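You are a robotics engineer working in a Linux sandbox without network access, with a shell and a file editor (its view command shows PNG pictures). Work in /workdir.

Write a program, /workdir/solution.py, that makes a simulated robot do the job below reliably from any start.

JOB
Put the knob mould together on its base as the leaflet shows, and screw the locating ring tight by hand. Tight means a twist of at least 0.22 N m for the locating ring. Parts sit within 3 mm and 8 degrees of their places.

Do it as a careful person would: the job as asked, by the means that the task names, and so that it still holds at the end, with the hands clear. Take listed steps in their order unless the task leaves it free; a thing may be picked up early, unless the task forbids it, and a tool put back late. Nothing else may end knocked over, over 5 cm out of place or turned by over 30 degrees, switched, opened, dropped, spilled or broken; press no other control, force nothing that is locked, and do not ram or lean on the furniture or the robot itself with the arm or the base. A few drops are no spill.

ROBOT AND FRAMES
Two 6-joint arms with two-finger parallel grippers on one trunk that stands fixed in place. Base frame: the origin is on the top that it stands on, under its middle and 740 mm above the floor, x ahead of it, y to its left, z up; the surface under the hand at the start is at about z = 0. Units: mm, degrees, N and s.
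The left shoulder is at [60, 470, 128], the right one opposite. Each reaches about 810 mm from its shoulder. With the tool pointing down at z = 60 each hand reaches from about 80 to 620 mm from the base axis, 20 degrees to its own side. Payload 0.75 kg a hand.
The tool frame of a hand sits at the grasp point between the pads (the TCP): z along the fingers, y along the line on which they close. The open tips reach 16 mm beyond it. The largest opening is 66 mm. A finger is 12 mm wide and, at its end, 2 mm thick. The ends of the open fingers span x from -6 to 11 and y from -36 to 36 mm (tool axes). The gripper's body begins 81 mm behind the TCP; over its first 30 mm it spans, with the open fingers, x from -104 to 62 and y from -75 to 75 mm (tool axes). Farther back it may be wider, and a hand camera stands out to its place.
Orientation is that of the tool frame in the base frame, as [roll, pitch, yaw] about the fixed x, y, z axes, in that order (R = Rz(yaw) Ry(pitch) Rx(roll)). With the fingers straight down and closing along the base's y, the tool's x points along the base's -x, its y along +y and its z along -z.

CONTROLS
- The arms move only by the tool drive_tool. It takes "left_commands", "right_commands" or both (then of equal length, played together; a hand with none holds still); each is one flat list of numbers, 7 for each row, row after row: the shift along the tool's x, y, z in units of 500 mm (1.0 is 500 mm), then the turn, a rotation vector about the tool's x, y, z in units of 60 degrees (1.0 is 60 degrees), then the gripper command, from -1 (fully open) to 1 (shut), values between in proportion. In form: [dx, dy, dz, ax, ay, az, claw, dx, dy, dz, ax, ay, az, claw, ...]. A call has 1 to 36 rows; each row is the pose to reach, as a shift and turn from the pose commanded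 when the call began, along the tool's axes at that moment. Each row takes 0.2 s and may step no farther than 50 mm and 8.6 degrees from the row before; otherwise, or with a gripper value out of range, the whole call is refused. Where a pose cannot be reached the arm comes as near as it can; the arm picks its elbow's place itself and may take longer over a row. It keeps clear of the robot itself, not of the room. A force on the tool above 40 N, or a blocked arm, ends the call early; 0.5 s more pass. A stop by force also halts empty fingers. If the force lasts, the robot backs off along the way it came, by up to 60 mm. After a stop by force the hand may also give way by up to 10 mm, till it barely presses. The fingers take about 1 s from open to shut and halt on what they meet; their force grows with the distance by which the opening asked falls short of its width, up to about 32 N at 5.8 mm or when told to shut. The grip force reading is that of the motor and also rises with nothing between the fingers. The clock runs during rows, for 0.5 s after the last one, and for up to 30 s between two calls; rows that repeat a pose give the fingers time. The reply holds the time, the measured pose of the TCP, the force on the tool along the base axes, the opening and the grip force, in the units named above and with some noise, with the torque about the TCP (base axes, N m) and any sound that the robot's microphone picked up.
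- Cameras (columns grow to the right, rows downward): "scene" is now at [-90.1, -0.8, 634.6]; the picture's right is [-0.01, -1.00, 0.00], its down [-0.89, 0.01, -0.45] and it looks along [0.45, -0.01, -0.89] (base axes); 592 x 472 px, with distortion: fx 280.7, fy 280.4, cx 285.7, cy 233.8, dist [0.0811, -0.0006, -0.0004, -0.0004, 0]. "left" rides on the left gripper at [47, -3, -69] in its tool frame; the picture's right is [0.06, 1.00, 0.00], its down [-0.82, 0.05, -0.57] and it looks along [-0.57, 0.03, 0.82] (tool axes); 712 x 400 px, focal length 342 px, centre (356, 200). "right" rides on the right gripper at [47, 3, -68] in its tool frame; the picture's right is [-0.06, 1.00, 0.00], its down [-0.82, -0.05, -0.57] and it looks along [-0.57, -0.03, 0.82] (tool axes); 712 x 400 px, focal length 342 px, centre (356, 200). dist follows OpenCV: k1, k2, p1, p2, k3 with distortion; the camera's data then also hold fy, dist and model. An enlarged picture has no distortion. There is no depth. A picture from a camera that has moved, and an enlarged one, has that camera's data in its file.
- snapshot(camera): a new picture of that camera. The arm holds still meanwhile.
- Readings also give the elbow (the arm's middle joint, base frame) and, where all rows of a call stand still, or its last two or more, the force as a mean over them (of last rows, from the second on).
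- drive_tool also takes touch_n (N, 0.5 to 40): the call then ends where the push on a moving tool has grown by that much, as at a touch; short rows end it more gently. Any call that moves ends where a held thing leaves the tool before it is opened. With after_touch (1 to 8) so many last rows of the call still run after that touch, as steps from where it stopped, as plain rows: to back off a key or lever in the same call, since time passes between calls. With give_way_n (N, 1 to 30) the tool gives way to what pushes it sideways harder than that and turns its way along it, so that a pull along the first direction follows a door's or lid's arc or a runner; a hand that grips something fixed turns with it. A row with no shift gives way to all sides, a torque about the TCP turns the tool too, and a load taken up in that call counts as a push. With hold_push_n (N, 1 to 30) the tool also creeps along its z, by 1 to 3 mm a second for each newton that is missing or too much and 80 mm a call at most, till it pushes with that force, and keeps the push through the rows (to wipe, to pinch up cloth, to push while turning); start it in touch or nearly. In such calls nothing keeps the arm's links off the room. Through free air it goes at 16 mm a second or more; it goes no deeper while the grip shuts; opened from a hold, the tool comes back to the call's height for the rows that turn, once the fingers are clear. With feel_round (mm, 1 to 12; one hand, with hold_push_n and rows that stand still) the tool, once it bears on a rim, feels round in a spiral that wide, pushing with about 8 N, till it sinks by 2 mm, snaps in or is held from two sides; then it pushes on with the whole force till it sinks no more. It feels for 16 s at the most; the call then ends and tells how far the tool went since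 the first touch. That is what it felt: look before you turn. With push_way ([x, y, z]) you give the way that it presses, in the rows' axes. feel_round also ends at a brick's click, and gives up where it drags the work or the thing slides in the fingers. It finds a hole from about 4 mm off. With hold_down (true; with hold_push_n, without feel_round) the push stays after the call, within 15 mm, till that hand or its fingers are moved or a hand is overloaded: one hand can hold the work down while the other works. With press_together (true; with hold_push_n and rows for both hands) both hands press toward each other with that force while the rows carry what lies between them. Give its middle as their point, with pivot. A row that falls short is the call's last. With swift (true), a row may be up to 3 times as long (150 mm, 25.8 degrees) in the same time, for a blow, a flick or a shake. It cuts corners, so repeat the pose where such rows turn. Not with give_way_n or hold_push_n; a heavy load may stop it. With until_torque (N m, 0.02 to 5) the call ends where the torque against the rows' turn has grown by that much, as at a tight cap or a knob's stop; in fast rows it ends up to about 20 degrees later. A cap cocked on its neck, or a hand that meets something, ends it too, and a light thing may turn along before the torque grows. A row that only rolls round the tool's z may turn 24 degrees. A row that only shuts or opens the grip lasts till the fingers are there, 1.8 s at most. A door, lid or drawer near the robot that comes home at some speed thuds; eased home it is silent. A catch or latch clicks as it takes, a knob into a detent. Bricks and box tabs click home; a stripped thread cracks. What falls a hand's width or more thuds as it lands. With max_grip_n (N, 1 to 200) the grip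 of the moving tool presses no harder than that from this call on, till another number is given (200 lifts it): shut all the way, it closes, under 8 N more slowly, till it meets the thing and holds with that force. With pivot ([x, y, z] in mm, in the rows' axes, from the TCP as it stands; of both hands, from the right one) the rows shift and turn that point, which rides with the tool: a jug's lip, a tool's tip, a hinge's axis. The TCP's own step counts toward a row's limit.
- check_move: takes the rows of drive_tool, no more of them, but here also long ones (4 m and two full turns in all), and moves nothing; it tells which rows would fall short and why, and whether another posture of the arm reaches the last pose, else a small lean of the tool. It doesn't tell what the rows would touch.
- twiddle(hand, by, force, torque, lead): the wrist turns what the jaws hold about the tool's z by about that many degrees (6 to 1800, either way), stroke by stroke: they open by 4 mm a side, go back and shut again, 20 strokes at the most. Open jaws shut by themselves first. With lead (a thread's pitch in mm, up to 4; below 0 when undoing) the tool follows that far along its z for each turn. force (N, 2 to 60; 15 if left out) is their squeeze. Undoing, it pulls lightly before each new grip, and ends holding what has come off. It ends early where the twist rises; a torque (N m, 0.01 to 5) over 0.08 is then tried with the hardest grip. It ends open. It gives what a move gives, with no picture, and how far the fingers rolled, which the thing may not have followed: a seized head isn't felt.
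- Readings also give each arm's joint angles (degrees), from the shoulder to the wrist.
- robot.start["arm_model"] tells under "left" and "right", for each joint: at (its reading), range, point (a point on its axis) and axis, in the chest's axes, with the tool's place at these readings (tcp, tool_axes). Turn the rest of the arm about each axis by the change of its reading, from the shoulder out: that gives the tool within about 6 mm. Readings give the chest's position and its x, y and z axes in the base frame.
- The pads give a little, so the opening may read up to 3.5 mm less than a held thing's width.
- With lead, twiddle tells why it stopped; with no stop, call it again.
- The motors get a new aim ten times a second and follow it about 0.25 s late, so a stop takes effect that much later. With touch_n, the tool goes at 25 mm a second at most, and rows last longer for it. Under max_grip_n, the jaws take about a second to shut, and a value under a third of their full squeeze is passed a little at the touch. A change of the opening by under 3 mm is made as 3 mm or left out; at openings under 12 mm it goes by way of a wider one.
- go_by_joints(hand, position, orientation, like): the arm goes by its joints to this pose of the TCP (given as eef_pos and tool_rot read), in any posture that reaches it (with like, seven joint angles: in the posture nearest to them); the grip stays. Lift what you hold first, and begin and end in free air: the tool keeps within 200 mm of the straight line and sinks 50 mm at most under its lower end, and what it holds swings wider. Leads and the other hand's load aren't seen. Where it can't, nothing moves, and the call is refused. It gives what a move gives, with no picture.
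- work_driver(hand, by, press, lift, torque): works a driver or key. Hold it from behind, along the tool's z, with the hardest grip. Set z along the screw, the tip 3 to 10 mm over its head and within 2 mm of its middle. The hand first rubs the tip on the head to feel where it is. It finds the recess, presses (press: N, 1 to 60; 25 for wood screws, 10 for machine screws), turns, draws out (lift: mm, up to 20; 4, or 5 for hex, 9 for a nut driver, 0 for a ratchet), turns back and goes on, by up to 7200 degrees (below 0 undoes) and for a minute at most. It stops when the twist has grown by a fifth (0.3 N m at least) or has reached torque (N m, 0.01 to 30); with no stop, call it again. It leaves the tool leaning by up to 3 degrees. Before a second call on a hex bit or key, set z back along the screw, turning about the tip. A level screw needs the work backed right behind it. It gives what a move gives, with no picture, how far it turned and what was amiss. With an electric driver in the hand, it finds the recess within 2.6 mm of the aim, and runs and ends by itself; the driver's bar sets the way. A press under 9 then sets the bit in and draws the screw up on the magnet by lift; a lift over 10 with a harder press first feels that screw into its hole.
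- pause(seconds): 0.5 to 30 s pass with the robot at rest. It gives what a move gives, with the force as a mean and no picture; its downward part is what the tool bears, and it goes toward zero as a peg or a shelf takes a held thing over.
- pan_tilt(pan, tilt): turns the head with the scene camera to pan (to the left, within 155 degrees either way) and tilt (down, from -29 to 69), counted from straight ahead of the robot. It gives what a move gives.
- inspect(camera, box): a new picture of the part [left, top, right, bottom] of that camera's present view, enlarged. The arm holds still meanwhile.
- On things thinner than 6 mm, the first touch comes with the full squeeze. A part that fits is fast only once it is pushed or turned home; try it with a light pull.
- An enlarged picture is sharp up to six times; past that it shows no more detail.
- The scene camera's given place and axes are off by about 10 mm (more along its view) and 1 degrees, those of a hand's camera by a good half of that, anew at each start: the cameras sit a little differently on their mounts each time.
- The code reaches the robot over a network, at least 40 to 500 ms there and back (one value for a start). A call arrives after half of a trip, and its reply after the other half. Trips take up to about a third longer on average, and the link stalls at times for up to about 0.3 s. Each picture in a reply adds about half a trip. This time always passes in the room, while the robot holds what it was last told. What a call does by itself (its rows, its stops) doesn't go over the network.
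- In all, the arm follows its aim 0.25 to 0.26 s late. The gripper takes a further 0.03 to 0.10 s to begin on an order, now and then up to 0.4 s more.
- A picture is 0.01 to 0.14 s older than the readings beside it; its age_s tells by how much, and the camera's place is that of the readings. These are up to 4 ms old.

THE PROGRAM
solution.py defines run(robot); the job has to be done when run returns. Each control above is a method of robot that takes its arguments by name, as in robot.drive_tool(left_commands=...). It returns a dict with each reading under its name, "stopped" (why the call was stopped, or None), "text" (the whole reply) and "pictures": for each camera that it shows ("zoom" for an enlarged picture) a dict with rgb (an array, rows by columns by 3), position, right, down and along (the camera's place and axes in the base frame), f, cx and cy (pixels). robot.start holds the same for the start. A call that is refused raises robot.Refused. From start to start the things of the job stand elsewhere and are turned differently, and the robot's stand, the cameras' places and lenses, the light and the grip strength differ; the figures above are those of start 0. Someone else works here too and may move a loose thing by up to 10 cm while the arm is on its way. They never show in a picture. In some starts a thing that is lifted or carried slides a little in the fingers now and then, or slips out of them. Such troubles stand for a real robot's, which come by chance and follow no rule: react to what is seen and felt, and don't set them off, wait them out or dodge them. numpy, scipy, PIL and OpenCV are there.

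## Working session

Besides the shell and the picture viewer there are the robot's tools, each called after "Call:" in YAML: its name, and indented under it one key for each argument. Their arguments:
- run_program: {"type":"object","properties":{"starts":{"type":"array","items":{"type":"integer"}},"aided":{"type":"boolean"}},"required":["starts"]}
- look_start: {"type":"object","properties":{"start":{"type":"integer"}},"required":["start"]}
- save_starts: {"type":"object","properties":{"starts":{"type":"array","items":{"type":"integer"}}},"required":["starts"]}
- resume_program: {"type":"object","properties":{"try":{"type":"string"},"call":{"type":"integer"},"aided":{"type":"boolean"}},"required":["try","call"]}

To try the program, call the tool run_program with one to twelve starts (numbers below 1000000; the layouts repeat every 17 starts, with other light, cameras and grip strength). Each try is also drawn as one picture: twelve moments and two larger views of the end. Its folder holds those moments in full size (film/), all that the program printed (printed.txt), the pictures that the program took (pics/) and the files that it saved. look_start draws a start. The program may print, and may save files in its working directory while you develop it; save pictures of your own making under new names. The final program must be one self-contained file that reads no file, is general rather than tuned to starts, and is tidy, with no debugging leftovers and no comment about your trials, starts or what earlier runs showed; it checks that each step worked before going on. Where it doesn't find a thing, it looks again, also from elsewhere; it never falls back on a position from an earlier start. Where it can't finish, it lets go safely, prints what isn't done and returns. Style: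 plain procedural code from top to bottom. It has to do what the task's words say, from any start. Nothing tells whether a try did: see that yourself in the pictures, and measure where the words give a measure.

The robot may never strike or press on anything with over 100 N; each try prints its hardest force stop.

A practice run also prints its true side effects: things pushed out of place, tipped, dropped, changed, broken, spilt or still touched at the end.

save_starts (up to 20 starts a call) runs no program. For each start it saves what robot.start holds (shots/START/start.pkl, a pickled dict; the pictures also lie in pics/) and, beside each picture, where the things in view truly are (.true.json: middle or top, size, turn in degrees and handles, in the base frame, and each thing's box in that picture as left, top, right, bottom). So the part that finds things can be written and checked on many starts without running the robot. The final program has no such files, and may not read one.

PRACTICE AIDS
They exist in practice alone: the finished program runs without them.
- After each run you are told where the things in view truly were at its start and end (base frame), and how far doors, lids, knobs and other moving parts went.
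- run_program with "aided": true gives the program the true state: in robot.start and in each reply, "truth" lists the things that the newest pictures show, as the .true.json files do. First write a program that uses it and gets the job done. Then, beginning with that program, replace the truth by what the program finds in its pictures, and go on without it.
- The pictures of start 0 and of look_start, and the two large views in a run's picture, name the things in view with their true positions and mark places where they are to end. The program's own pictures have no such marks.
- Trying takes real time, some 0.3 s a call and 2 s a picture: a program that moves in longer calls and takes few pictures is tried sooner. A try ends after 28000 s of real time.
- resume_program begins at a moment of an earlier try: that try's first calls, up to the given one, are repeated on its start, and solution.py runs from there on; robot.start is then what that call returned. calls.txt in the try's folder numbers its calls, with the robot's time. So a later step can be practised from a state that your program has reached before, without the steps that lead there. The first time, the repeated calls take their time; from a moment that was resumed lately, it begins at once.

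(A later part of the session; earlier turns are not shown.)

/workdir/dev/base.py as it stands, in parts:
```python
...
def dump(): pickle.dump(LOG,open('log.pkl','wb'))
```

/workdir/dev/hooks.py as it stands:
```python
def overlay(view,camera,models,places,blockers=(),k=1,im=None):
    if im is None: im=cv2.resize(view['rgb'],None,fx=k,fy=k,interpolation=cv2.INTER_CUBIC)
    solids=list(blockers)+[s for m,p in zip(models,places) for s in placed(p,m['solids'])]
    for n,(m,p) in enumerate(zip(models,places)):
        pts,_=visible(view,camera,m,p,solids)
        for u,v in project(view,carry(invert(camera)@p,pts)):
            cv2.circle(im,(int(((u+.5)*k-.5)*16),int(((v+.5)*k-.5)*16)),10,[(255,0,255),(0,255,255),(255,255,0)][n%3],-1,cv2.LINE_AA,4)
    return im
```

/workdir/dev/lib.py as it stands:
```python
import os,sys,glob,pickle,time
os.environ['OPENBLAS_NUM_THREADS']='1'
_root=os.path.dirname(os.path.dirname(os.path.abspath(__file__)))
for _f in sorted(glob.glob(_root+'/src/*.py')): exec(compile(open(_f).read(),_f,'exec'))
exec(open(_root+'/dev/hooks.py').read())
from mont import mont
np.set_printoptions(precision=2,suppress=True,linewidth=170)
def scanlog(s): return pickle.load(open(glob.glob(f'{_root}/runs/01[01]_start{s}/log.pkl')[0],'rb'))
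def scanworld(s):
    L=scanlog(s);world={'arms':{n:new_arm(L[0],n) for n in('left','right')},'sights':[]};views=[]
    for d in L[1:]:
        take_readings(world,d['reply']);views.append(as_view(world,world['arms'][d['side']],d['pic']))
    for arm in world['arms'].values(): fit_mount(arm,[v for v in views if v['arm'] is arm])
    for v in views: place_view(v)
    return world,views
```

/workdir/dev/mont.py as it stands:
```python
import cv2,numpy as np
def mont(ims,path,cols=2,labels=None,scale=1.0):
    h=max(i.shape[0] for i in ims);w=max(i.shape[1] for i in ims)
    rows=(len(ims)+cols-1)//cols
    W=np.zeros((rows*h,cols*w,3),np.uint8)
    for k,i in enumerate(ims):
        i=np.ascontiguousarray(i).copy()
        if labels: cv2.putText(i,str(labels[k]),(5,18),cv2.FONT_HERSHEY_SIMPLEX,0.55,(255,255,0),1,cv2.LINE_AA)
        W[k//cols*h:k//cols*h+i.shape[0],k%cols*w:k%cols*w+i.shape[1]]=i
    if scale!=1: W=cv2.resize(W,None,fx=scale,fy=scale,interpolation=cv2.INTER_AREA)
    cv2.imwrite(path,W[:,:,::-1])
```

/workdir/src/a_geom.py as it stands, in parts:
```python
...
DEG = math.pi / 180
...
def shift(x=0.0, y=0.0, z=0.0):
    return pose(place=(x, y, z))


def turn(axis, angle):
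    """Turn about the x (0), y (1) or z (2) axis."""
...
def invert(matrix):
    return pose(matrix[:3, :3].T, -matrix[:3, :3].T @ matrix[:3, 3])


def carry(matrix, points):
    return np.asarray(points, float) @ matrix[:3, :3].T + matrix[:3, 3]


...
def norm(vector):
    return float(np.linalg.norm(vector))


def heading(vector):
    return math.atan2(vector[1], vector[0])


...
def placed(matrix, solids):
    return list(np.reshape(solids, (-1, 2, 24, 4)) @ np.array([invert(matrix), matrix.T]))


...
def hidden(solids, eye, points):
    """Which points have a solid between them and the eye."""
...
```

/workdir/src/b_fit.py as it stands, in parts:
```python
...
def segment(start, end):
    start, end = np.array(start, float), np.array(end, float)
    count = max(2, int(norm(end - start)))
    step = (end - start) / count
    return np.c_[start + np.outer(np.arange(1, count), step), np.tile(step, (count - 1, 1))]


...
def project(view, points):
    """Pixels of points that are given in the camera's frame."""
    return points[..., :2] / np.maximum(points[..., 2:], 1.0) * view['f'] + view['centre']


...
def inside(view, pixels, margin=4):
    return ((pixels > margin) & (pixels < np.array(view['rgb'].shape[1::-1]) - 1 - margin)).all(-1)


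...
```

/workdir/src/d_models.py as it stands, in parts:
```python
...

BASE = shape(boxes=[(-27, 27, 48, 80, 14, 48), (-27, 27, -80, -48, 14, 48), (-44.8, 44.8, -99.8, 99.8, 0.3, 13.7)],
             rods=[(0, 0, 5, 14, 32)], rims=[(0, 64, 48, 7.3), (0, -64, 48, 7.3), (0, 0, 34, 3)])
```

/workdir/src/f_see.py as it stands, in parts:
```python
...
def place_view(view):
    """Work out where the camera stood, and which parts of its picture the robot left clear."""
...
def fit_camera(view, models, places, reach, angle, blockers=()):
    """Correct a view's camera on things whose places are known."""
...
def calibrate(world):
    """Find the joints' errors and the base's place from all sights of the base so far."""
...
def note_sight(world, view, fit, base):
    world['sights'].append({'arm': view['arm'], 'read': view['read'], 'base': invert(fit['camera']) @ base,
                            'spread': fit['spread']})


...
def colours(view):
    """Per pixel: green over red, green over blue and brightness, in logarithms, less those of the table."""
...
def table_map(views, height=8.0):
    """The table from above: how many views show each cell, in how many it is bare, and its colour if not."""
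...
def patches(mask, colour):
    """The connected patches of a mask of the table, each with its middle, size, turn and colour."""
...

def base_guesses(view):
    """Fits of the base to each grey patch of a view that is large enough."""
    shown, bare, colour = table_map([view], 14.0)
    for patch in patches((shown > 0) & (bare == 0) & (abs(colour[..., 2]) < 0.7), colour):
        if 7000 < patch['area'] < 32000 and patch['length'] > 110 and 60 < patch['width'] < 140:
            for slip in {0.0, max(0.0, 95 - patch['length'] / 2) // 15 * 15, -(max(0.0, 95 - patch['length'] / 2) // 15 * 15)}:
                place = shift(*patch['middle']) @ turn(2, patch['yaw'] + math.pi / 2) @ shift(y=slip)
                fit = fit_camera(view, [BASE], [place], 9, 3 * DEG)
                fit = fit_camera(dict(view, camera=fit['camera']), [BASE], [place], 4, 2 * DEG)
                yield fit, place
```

```bash
cd /workdir && sed -i 's/(-44.8, 44.8, -99.8, 99.8, 0.3, 13.7)/(-44.5, 44.5, -99.5, 99.5, 0.5, 13.5)/' src/d_models.py && cd dev && cat > t10.py <<'E'
from lib import *
from layouts import L as LAY
ims=[]
for s,ids in ((0,(0,3,8)),(7,(2,3,8)),(8,(6,8,3))):
    world,views=scanworld(s)
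    for i in ids:
        v=views[i];fit,place=max(base_guesses(v),key=lambda g:g[0]['borne'].sum())
        im=overlay(v,fit['camera'],[BASE],[place],k=3);c=(project(v,carry(invert(fit['camera'])@place,(0,0,20)))*3).astype(int)
        c=np.clip(c,(320,220),(712*3-320,1200-220));ims.append(im[c[1]-220:c[1]+220,c[0]-320:c[0]+320]);print(fit['support'],fit['spread'])
mont(ims,'/tmp/a.png',3)
E
python t10.py
```

```text
[0.68] [0.18 0.54 0.68 0.   0.   0.  ]
[0.71] [0.23 0.6  0.66 0.   0.01 0.  ]
[0.68] [0.25 0.52 0.63 0.   0.01 0.  ]
[0.69] [0.19 0.43 0.58 0.   0.   0.  ]
[0.62] [0.26 0.61 0.67 0.   0.01 0.  ]
[0.75] [0.22 0.5  0.62 0.   0.01 0.  ]
[0.64] [0.14 0.51 0.81 0.01 0.   0.  ]
[0.57] [0.3  0.65 0.95 0.01 0.01 0.  ]
[0.86] [0.18 0.67 0.66 0.   0.01 0.  ]
```

View /tmp/a.png

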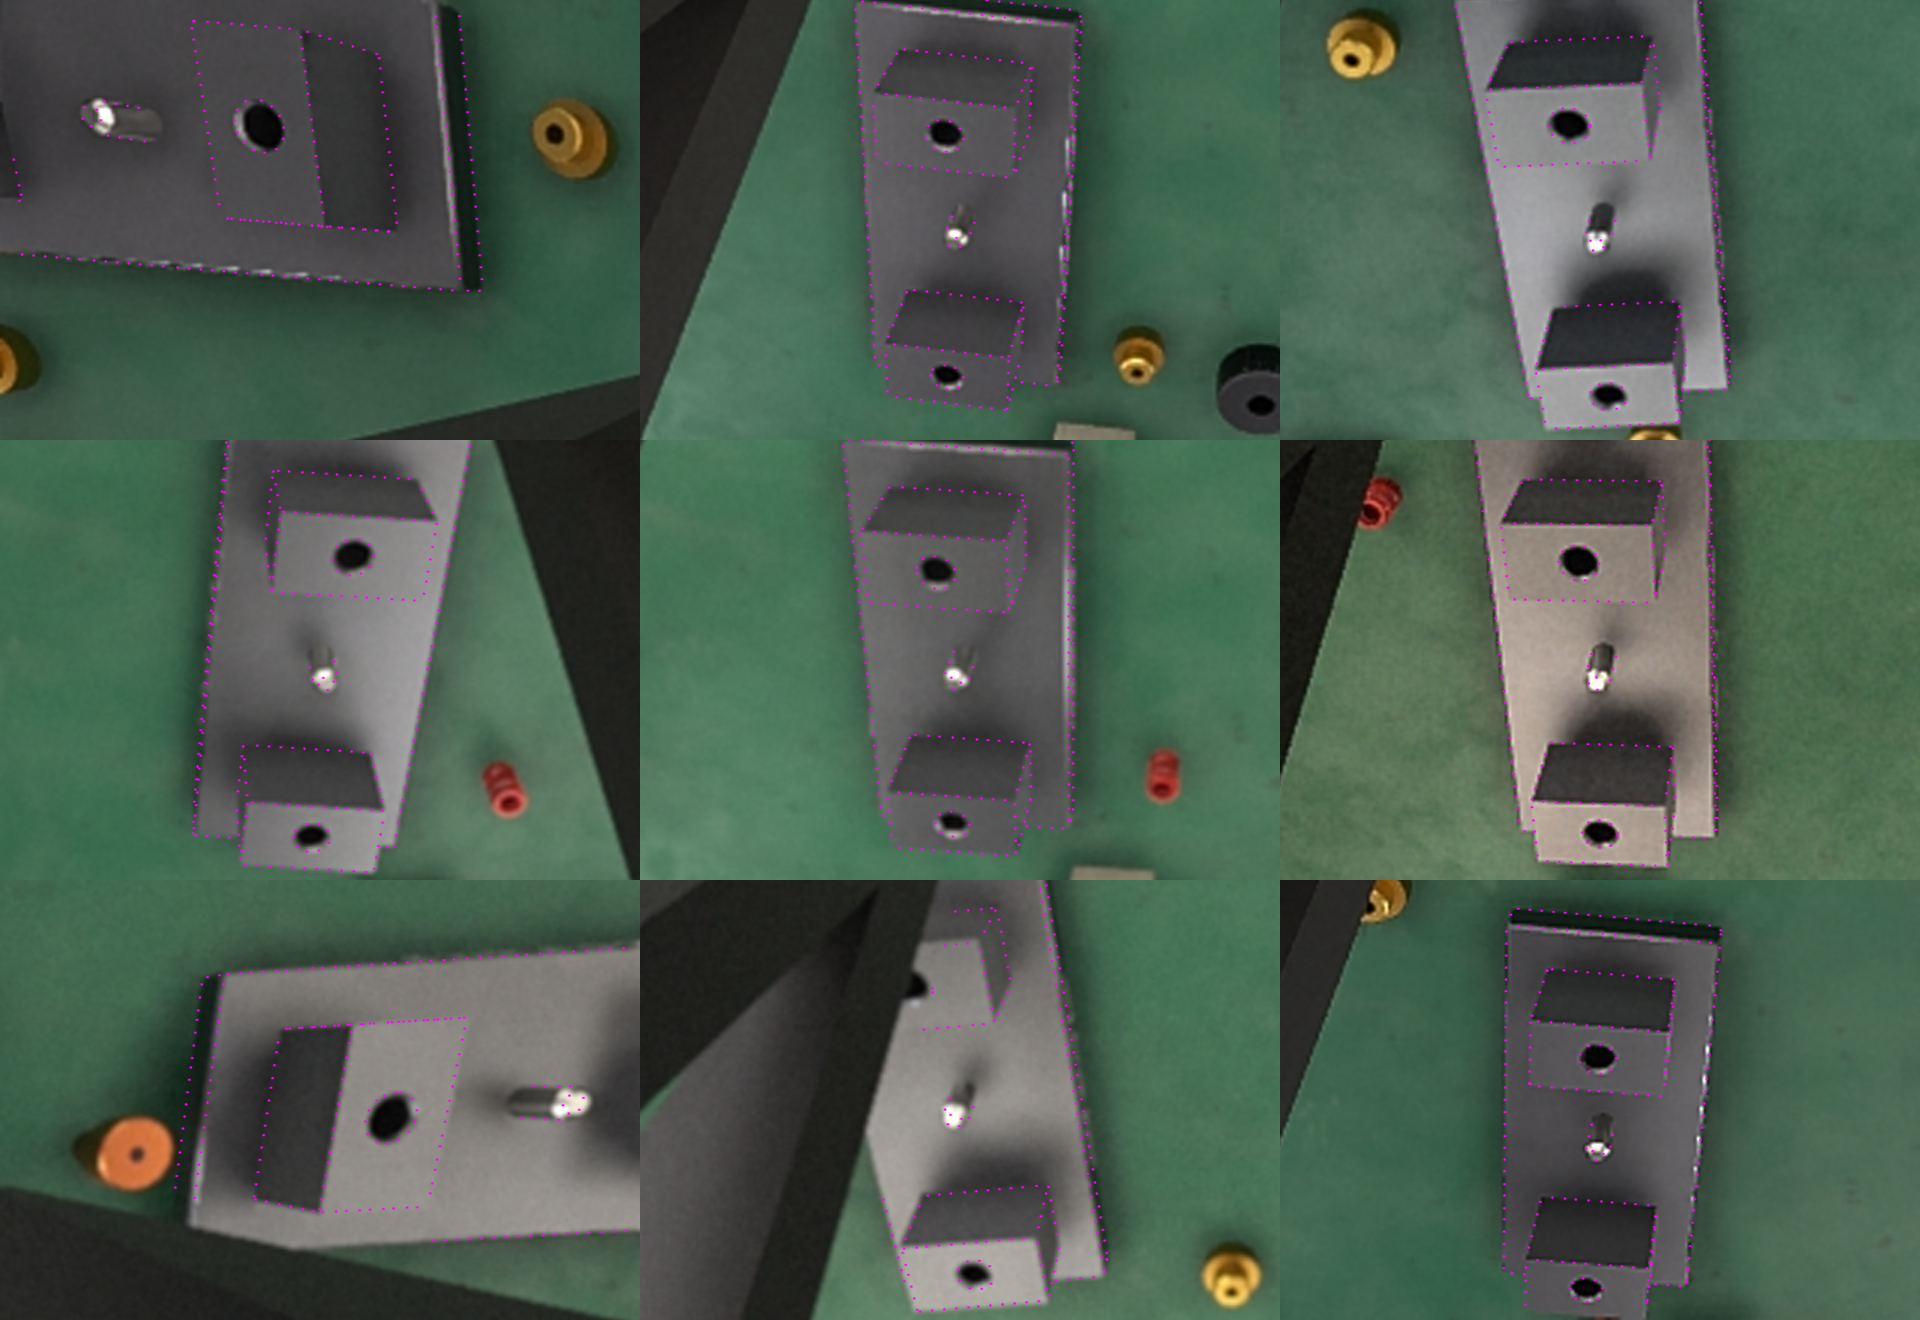

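```bash
cd /workdir && python - <<'E'
s=open('src/f_see.py').read()
i=s.index('def base_guesses')
s=s[:i]+'''def bare_round(view, camera, model, place):
    """The share of the table just round a model that a view shows to be bare."""
    corners = np.array(model['solids'])[:, 1, :, :2].reshape(-1, 2)
    (x0, y0), (x1, y1) = corners.min(0) - 6, corners.max(0) + 6
    ring = [(x0, y0, 0), (x1, y0, 0), (x1, y1, 0), (x0, y1, 0)]
    points = carry(place, np.vstack([segment(a, b) for a, b in zip(ring, ring[1:] + ring)])[::3, :3])
    pixels = project(view, carry(invert(camera), points[~hidden(placed(place, model['solids']), camera[:3, 3], points)]))
    columns, rows = pixels[inside(view, pixels)].astype(int).T
    tones = colours(view)[rows, columns][view['clear'][rows // 4, columns // 4]]
    return (np.hypot(tones[:, 0], tones[:, 1]) < 0.27).sum() / max(len(tones), 0.25 * len(points))


def shows_base(view, fit, place):
    return fit['support'][0] > 0.55 and fit['borne'].sum() > 110 and bare_round(view, fit['camera'], BASE, place) > 0.8


def base_guesses(view):
    """Where a view has the base, going by its grey patches of about that size."""
    shown, bare, colour = table_map([view], 14.0)
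    for patch in patches((shown > 0) & (bare == 0) & (abs(colour[..., 2]) < 0.8), colour):
        if 9000 < patch['area'] < 32000 and patch['length'] > 130 and 70 < patch['width'] < 140:
            missing = max(0.0, 100 - patch['length'] / 2) // 15 * 15
            for slip in {missing, -missing}:
                place = shift(*patch['middle']) @ turn(2, patch['yaw'] + math.pi / 2) @ shift(y=slip)
                fit = fit_camera(view, [BASE], [place], 9, 3 * DEG)
                fit = fit_camera(dict(view, camera=fit['camera']), [BASE], [place], 4, 2 * DEG)
                if shows_base(view, fit, place):
                    yield {'view': view, 'fit': fit, 'place': place,
                           'pose': view['camera'] @ invert(fit['camera']) @ place}


def find_base(world, views):
    """Find the base in pictures of arms that are not calibrated yet. Returns whether it was found."""
    guesses = [guess for view in views for guess in base_guesses(view)]

    def near(one):
        return [other for other in guesses if norm(one['pose'][:3, 3] - other['pose'][:3, 3]) < 70]
    if not guesses:
        return False
    best = max(guesses, key=lambda one: sum(other['fit']['borne'].sum() for other in near(one)))
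    yaw = (heading(best['pose'][:, 0]) + math.pi / 2) % math.pi - math.pi / 2
    world['base'] = {'pose': shift(*best['pose'][:2, 3]) @ turn(2, yaw)}
    for guess in near(best):
        flip = math.pi * (guess['pose'][:3, 0] @ world['base']['pose'][:3, 0] < 0)
        note_sight(world, guess['view'], guess['fit'], guess['place'] @ turn(2, flip))
    calibrate(world)
    return True


def sight_base(world, view):
    """Add a view of the bare base to the calibration, if it shows it."""
    place = world['base']['pose']
    known = sum(sight['arm'] is view['arm'] for sight in world['sights'])
    fit = {'camera': place_view(view)['camera']}
    for reach in (20, 8, 4)[min(known, 2):]:
        fit = fit_camera(dict(view, camera=fit['camera']), [BASE], [place], reach, min(reach / 4, 3) * DEG)
    if shows_base(view, fit, place):
        world['sights'] = [sight for sight in world['sights'] if sight['read'] is not view['read']]
        note_sight(world, view, fit, place)
        calibrate(world)
'''
open('src/f_see.py','w').write(s)
E
cd dev && cat > t10.py <<'E'
from lib import *
from layouts import L as LAY
for s in map(int,sys.argv[1:]):
    world,views=scanworld(s);t=time.time()
    find_base(world,views);n0=len(world['sights']);t1=time.time()
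    for v in views: sight_base(world,v)
    for v in views: place_view(v)
    B=world['base']['pose'];M=np.array([x['miss'] for x in world['sights']])
    print(s,n0,''.join(x['arm']['name'][0] for x in world['sights']),'base err',B[:2,3]-LAY[s]['base'],round(heading(B[:,0])/DEG,2),'res',M[:,:3].std(0),M[:,3:].std(0)/DEG,round(t1-t,1),round(time.time()-t1,1))
    for a in world['arms'].values(): print('    ',a['offset']/DEG,a['give']/DEG)
    for v in views: v.pop('toned',0);v.pop('colours',0)
    pickle.dump((world,views),open(f'/tmp/w{s}.pkl','wb'))
E
(python t10.py 0 1 2 3 4 5 6 7 8 > /tmp/o1 &  python t10.py 9 10 11 12 13 14 15 16 > /tmp/o2; wait; cat /tmp/o1 /tmp/o2)
```

```text
0 2 lllr base err [-22.92  -9.05] -1.98 res [0.83 0.5  2.2 ] [0.24 0.26 0.12] 3.3 2.2
     [-0.73 -0.18  0.12 -4.29  0.84 -1.67] [-0.   -0.3   0.01  0.2   0.07 -0.  ]
     [-0.21 -0.33 -1.25  3.75  4.5   1.76] [ 0.   -0.03 -0.07 -0.01 -0.   -0.  ]
1 4 llll base err [-3.41 -5.4 ] -0.91 res [1.57 0.43 0.83] [0.48 0.34 0.06] 4.6 2.4
     [ 0.   -0.34  0.07 -3.21 -1.16 -1.77] [-0.    0.38  0.1   0.46  0.15  0.  ]
     [-0. -0.  0. -0.  0.  0.] [ 0.  0.  0. -0. -0.  0.]
2 6 llllrrr base err [-8.23 -0.78] 0.35 res [1.03 0.57 0.75] [0.17 0.62 0.05] 3.6 3.1
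     [ 1.72 -0.5   0.6  -4.09  2.16 -0.31] [-0.   -0.01  0.12  0.45  0.13 -0.  ]
     [-0.67 -0.12 -0.42  1.91  1.73 -1.43] [ 0.    0.85 -0.03  0.13 -0.02 -0.  ]
3 4 llllr base err [2.98 0.01] -0.23 res [1.01 0.74 0.34] [0.17 0.29 0.08] 2.0 2.5
     [-0.54 -0.37  0.38  1.04 -1.83 -1.49] [-0.    0.26  0.05  0.58  0.08  0.  ]
     [ 0.12 -0.22  0.74  1.23 -0.98 -0.79] [-0.   -0.01  0.04  0.    0.    0.  ]
4 5 llllrrr base err [-2.88  0.24] -0.09 res [0.93 0.69 0.82] [0.25 0.41 0.22] 4.0 3.1
     [ 0.85 -0.83  1.1  -1.81  0.08 -2.21] [-0.   -0.16  0.12  0.4   0.13 -0.  ]
     [-0.17  1.28 -0.92  0.08  1.52 -5.99] [ 0.   -0.76  0.01  0.    0.11  0.  ]
5 3 llrr base err [-2.02 -6.91] -0.2 res [0.78 0.29 0.68] [0.11 1.5  0.14] 4.5 2.1
     [-0.07  0.88 -1.06 -1.21  1.58 -2.23] [ 0.   -0.07 -0.03  0.18  0.11 -0.  ]
     [-0.14 -1.07  0.28 -1.36  0.67 -1.7 ] [0.   0.95 0.   0.01 0.   0.  ]
6 6 llllll base err [-1.5  -0.64] -0.12 res [0.93 0.54 2.13] [0.13 0.3  0.18] 4.3 2.9
     [ 0.   -0.3   0.22 -0.21 -0.21  0.15] [-0.   -0.    0.02  0.17  0.06  0.  ]
     [-0.  0.  0.  0.  0.  0.] [ 0. -0.  0.  0.  0. -0.]
7 1 lr base err [-15.36   2.53] -0.26 res [0.01 0.   0.05] [0.02 0.05 0.01] 2.5 2.3
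     [-0.45 -0.55 -0.28 -1.27  2.85  0.49] [-0.   -0.05 -0.02 -0.   -0.   -0.  ]
     [ 2.21  0.31  0.11 -2.62 -0.73 -1.25] [0.   0.03 0.01 0.   0.   0.  ]
8 4 lllrrrr base err [-3.41  5.91] 0.22 res [1.59 1.91 1.56] [0.27 0.47 0.12] 4.4 3.2
     [ 0.34 -0.48  0.34  2.16  1.71 -1.5 ] [ 0.    0.66  0.02  0.12 -0.   -0.  ]
     [-0.2   0.98 -1.85  0.59  2.1   0.23] [-0.    0.94 -0.04  0.4   0.06 -0.  ]
9 7 lllrrrr base err [0.   0.24] 0.04 res [0.9  0.49 0.75] [0.09 0.29 0.07] 4.1 3.3
     [ 1.06 -0.21  0.13 -1.76  0.5   0.9 ] [ 0.    0.32  0.04  0.11  0.06 -0.  ]
     [-0.78  0.08  0.14  1.6  -0.35 -2.82] [-0.   -0.26  0.06  0.47  0.06 -0.  ]
10 6 llllrr base err [ 4.07 -2.68] -0.57 res [0.78 0.44 0.83] [0.33 0.4  0.06] 2.9 2.4
     [-0.55  0.23 -0.18  0.14 -2.11  1.11] [-0.   -0.24  0.03  0.5   0.11 -0.  ]
     [-1.33  1.12 -1.05  0.24  2.09  2.05] [ 0.   -1.27 -0.06 -0.   -0.    0.  ]
11 3 lllr base err [-17.35  -3.61] -1.28 res [1.12 0.08 0.78] [0.44 0.58 0.05] 3.4 2.2
     [-1.33  0.08 -0.27 -0.9   0.84  0.24] [0.   0.49 0.05 0.15 0.14 0.  ]
     [ 1.66  1.52 -2.55 -0.93  2.87  3.43] [ 0.    0.13 -0.14  0.   -0.   -0.  ]
12 5 rlllll base err [-16.79 -10.55] -2.57 res [1.1  0.32 0.71] [0.28 0.51 0.1 ] 4.9 2.6
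     [-2.05  0.26 -0.09 -1.49  0.39  1.68] [ 0.   -0.36  0.09  0.37  0.23  0.  ]
     [-0.13 -9.84 14.36 -0.43 -8.15 -2.87] [ 0.   -0.29  0.29 -0.    0.01 -0.  ]
13 2 llr base err [-5.28 -9.55] -0.81 res [0.63 0.05 0.51] [0.06 0.64 0.05] 3.5 2.2
     [-0.54  0.18 -0.58 -2.84 -0.08 -0.96] [ 0.    0.2  -0.    0.13  0.11 -0.  ]
     [-3.58 -0.29  0.71  4.8   1.33  0.51] [ 0.   -0.02  0.04 -0.01 -0.   -0.  ]
14 4 llllr base err [-7.45 -4.38] -0.39 res [1.12 0.56 0.51] [0.27 0.38 0.05] 3.3 2.9
     [ 0.8  -0.2  -0.11 -3.36  1.47 -0.34] [-0.    0.34  0.06  0.5   0.12 -0.  ]
     [ 3.03  0.31 -0.25 -4.34  1.69 -0.69] [-0.    0.02 -0.02 -0.   -0.   -0.  ]
15 3 lll base err [-6.11 -1.78] -0.31 res [1.25 0.29 1.37] [0.25 0.31 0.13] 3.3 2.1
     [-0.   -0.9   0.7  -1.67  0.21 -4.  ] [ 0.    0.29  0.09  0.23  0.13 -0.  ]
     [ 0.  0.  0. -0. -0. -0.] [-0. -0.  0. -0. -0.  0.]
16 7 llllrr base err [1.03 3.32] 0.44 res [1.23 0.58 0.92] [0.41 0.32 0.17] 4.7 2.3
     [-0.2   0.02  0.42  1.78 -0.06 -0.37] [-0.   -0.02  0.09  0.47  0.16 -0.  ]
     [ 0.77  1.88 -1.81 -1.59  0.62 -5.39] [ 0.   -1.29 -0.1   0.    0.01  0.  ]
```

```bash
cd /workdir/dev && cat > t11.py <<'E'
from lib import *
from layouts import L as LAY
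ims=[]
for s in map(int,sys.argv[1:]):
    world,views=pickle.load(open(f'/tmp/w{s}.pkl','rb'))
    shown,bare,col=table_map(views)
    mask=(shown>0)&(bare<=0.34*shown)
    g=col[...,2]+4.5+(col[...,0]+.43+col[...,1]+.25)/3
    rgb=np.dstack([np.exp(g-col[...,0]-.43),np.exp(g),np.exp(g-col[...,1]-.25)])-8
    im=np.where(mask[...,None],rgb,(0,90,0));im[shown==0]=(255,0,255)
    im=np.ascontiguousarray(im.clip(0,255).astype(np.uint8))
    x,y,a=LAY[s]['leaf'];P=carry(shift(x,y)@turn(2,a*DEG),[(210,96.5,0),(-210,96.5,0),(-210,-96.5,0),(210,-96.5,0)])
    cv2.polylines(im,[((P[:,:2]-CORNER)/CELL)[:,::-1].astype(np.int32)],True,(255,255,0))
    ims.append(im[::-1,::-1])
    if len(ims)<3:
      for p in patches(mask,col): print(s,p['middle'].round(),round(p['length']),round(p['width']),p['area'],p['colour'])
mont(ims,'/tmp/a.png',2,sys.argv[1:],1.3)
E
python t11.py 4 9 2 16 3 10
```

```text
4 [-1.  0.] 227 106 12572.0 [-0.41 -0.26 -0.24]
4 [-59. 255.] 52 4 208.0 [0. 0. 0.]
4 [ 56. 521.] 325 193 38252.0 [-0.43 -0.22 -0.64]
4 [  77. -504.] 278 165 28708.0 [-0.43 -0.21 -0.56]
4 [158. 214.] 92 56 4800.0 [-0.44 -0.27 -0.44]
4 [194.   9.] 32 26 660.0 [-0.65  0.57 -0.14]
4 [188. 720.] 38 6 188.0 [-0.39  0.   -0.41]
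4 [223. 676.] 126 16 1040.0 [-0.06 -0.67 -0.04]
4 [247. 698.] 58 12 504.0 [-0.45 -0.14 -0.35]
4 [290.  11.] 200 94 18200.0 [-0.45 -0.25  0.17]
4 [ 268. -244.] 42 38 1260.0 [-0.42 -0.27 -0.43]
4 [271. 675.] 128 16 1308.0 [-1.14 -0.06 -0.06]
4 [ 282. -301.] 20 18 284.0 [-1.31 -0.09 -0.21]
4 [291. 704.] 70 16 756.0 [-0.73 -0.69  0.17]
4 [318. 675.] 128 14 1160.0 [-0.58  0.01 -0.15]
4 [ 335. -409.] 24 20 380.0 [-1.13 -0.09 -0.23]
4 [ 359. -251.] 264 56 12704.0 [-0.47 -0.12  0.75]
4 [341. 705.] 68 12 600.0 [0.33 0.4  0.  ]
4 [367. -61.] 32 30 768.0 [-0.61  0.46 -0.07]
4 [366. 676.] 126 18 1248.0 [-0.49  0.53  0.24]
4 [466. 350.] 172 63 9992.0 [-0.06 -0.63 -0.1 ]
4 [433. 167.] 164 64 9572.0 [-0.44 -0.25  0.7 ]
4 [ 421. -172.] 24 22 388.0 [-0.61  0.21 -0.34]
4 [525. 713.] 192 52 8236.0 [-0.47 -0.15  0.35]
4 [597. -21.] 430 250 66776.0 [-0.46 -0.17  0.41]
4 [ 627. -538.] 286 184 47992.0 [-0.47 -0.16  0.64]
4 [ 687. -374.] 26 4 104.0 [-0.17 -0.05  0.  ]
4 [ 688. -223.] 10 8 64.0 [-0.45 -0.15  0.77]
9 [-3.  3.] 568 116 17816.0 [-0.44 -0.25 -0.3 ]
9 [ 65. 516.] 309 189 33864.0 [-0.43 -0.21 -0.73]
9 [  92. -492.] 257 146 24728.0 [-0.46 -0.22 -0.53]
9 [150. 297.] 97 58 5216.0 [-0.47 -0.28 -0.42]
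9 [163. -36.] 30 28 648.0 [-0.66  0.52 -0.17]
9 [183. 651.] 40 20 656.0 [-0.99  0.12 -0.44]
9 [ 194. -340.] 26 18 360.0 [-0.74  0.26 -0.34]
9 [224. 652.] 174 14 1436.0 [-0.06 -0.74 -0.02]
9 [256. 270.] 166 58 8956.0 [-0.46 -0.26  0.72]
9 [248. 658.] 70 14 676.0 [-0.45 -0.15 -0.32]
9 [293. -39.] 200 92 18212.0 [-0.47 -0.26  0.14]
9 [ 264. -180.] 22 18 348.0 [-1.22 -0.12 -0.26]
9 [272. 651.] 176 18 1728.0 [-1.04 -0.07 -0.01]
9 [293. 680.] 118 16 1164.0 [-0.68 -0.67  0.15]
9 [320. 651.] 176 14 1440.0 [-0.59  0.   -0.08]
9 [ 382. -303.] 264 98 13748.0 [-0.47 -0.14  0.75]
9 [344. 657.] 68 14 628.0 [0.27 0.36 0.08]
9 [340. 718.] 34 6 144.0 [0.23 0.26 0.03]
9 [ 353. -481.] 27 27 572.0 [-0.68  0.48 -0.04]
9 [366. 652.] 174 16 1628.0 [-0.45  0.53  0.27]
9 [488. 295.] 173 61 9756.0 [-0.07 -0.64 -0.17]
9 [527. 694.] 192 90 16968.0 [-0.47 -0.16  0.39]
9 [598. -29.] 428 210 61004.0 [-0.48 -0.17  0.53]
9 [ 513. -361.] 28 20 464.0 [-1.22 -0.11 -0.32]
9 [ 629. -552.] 258 180 40552.0 [-0.49 -0.17  0.66]
```

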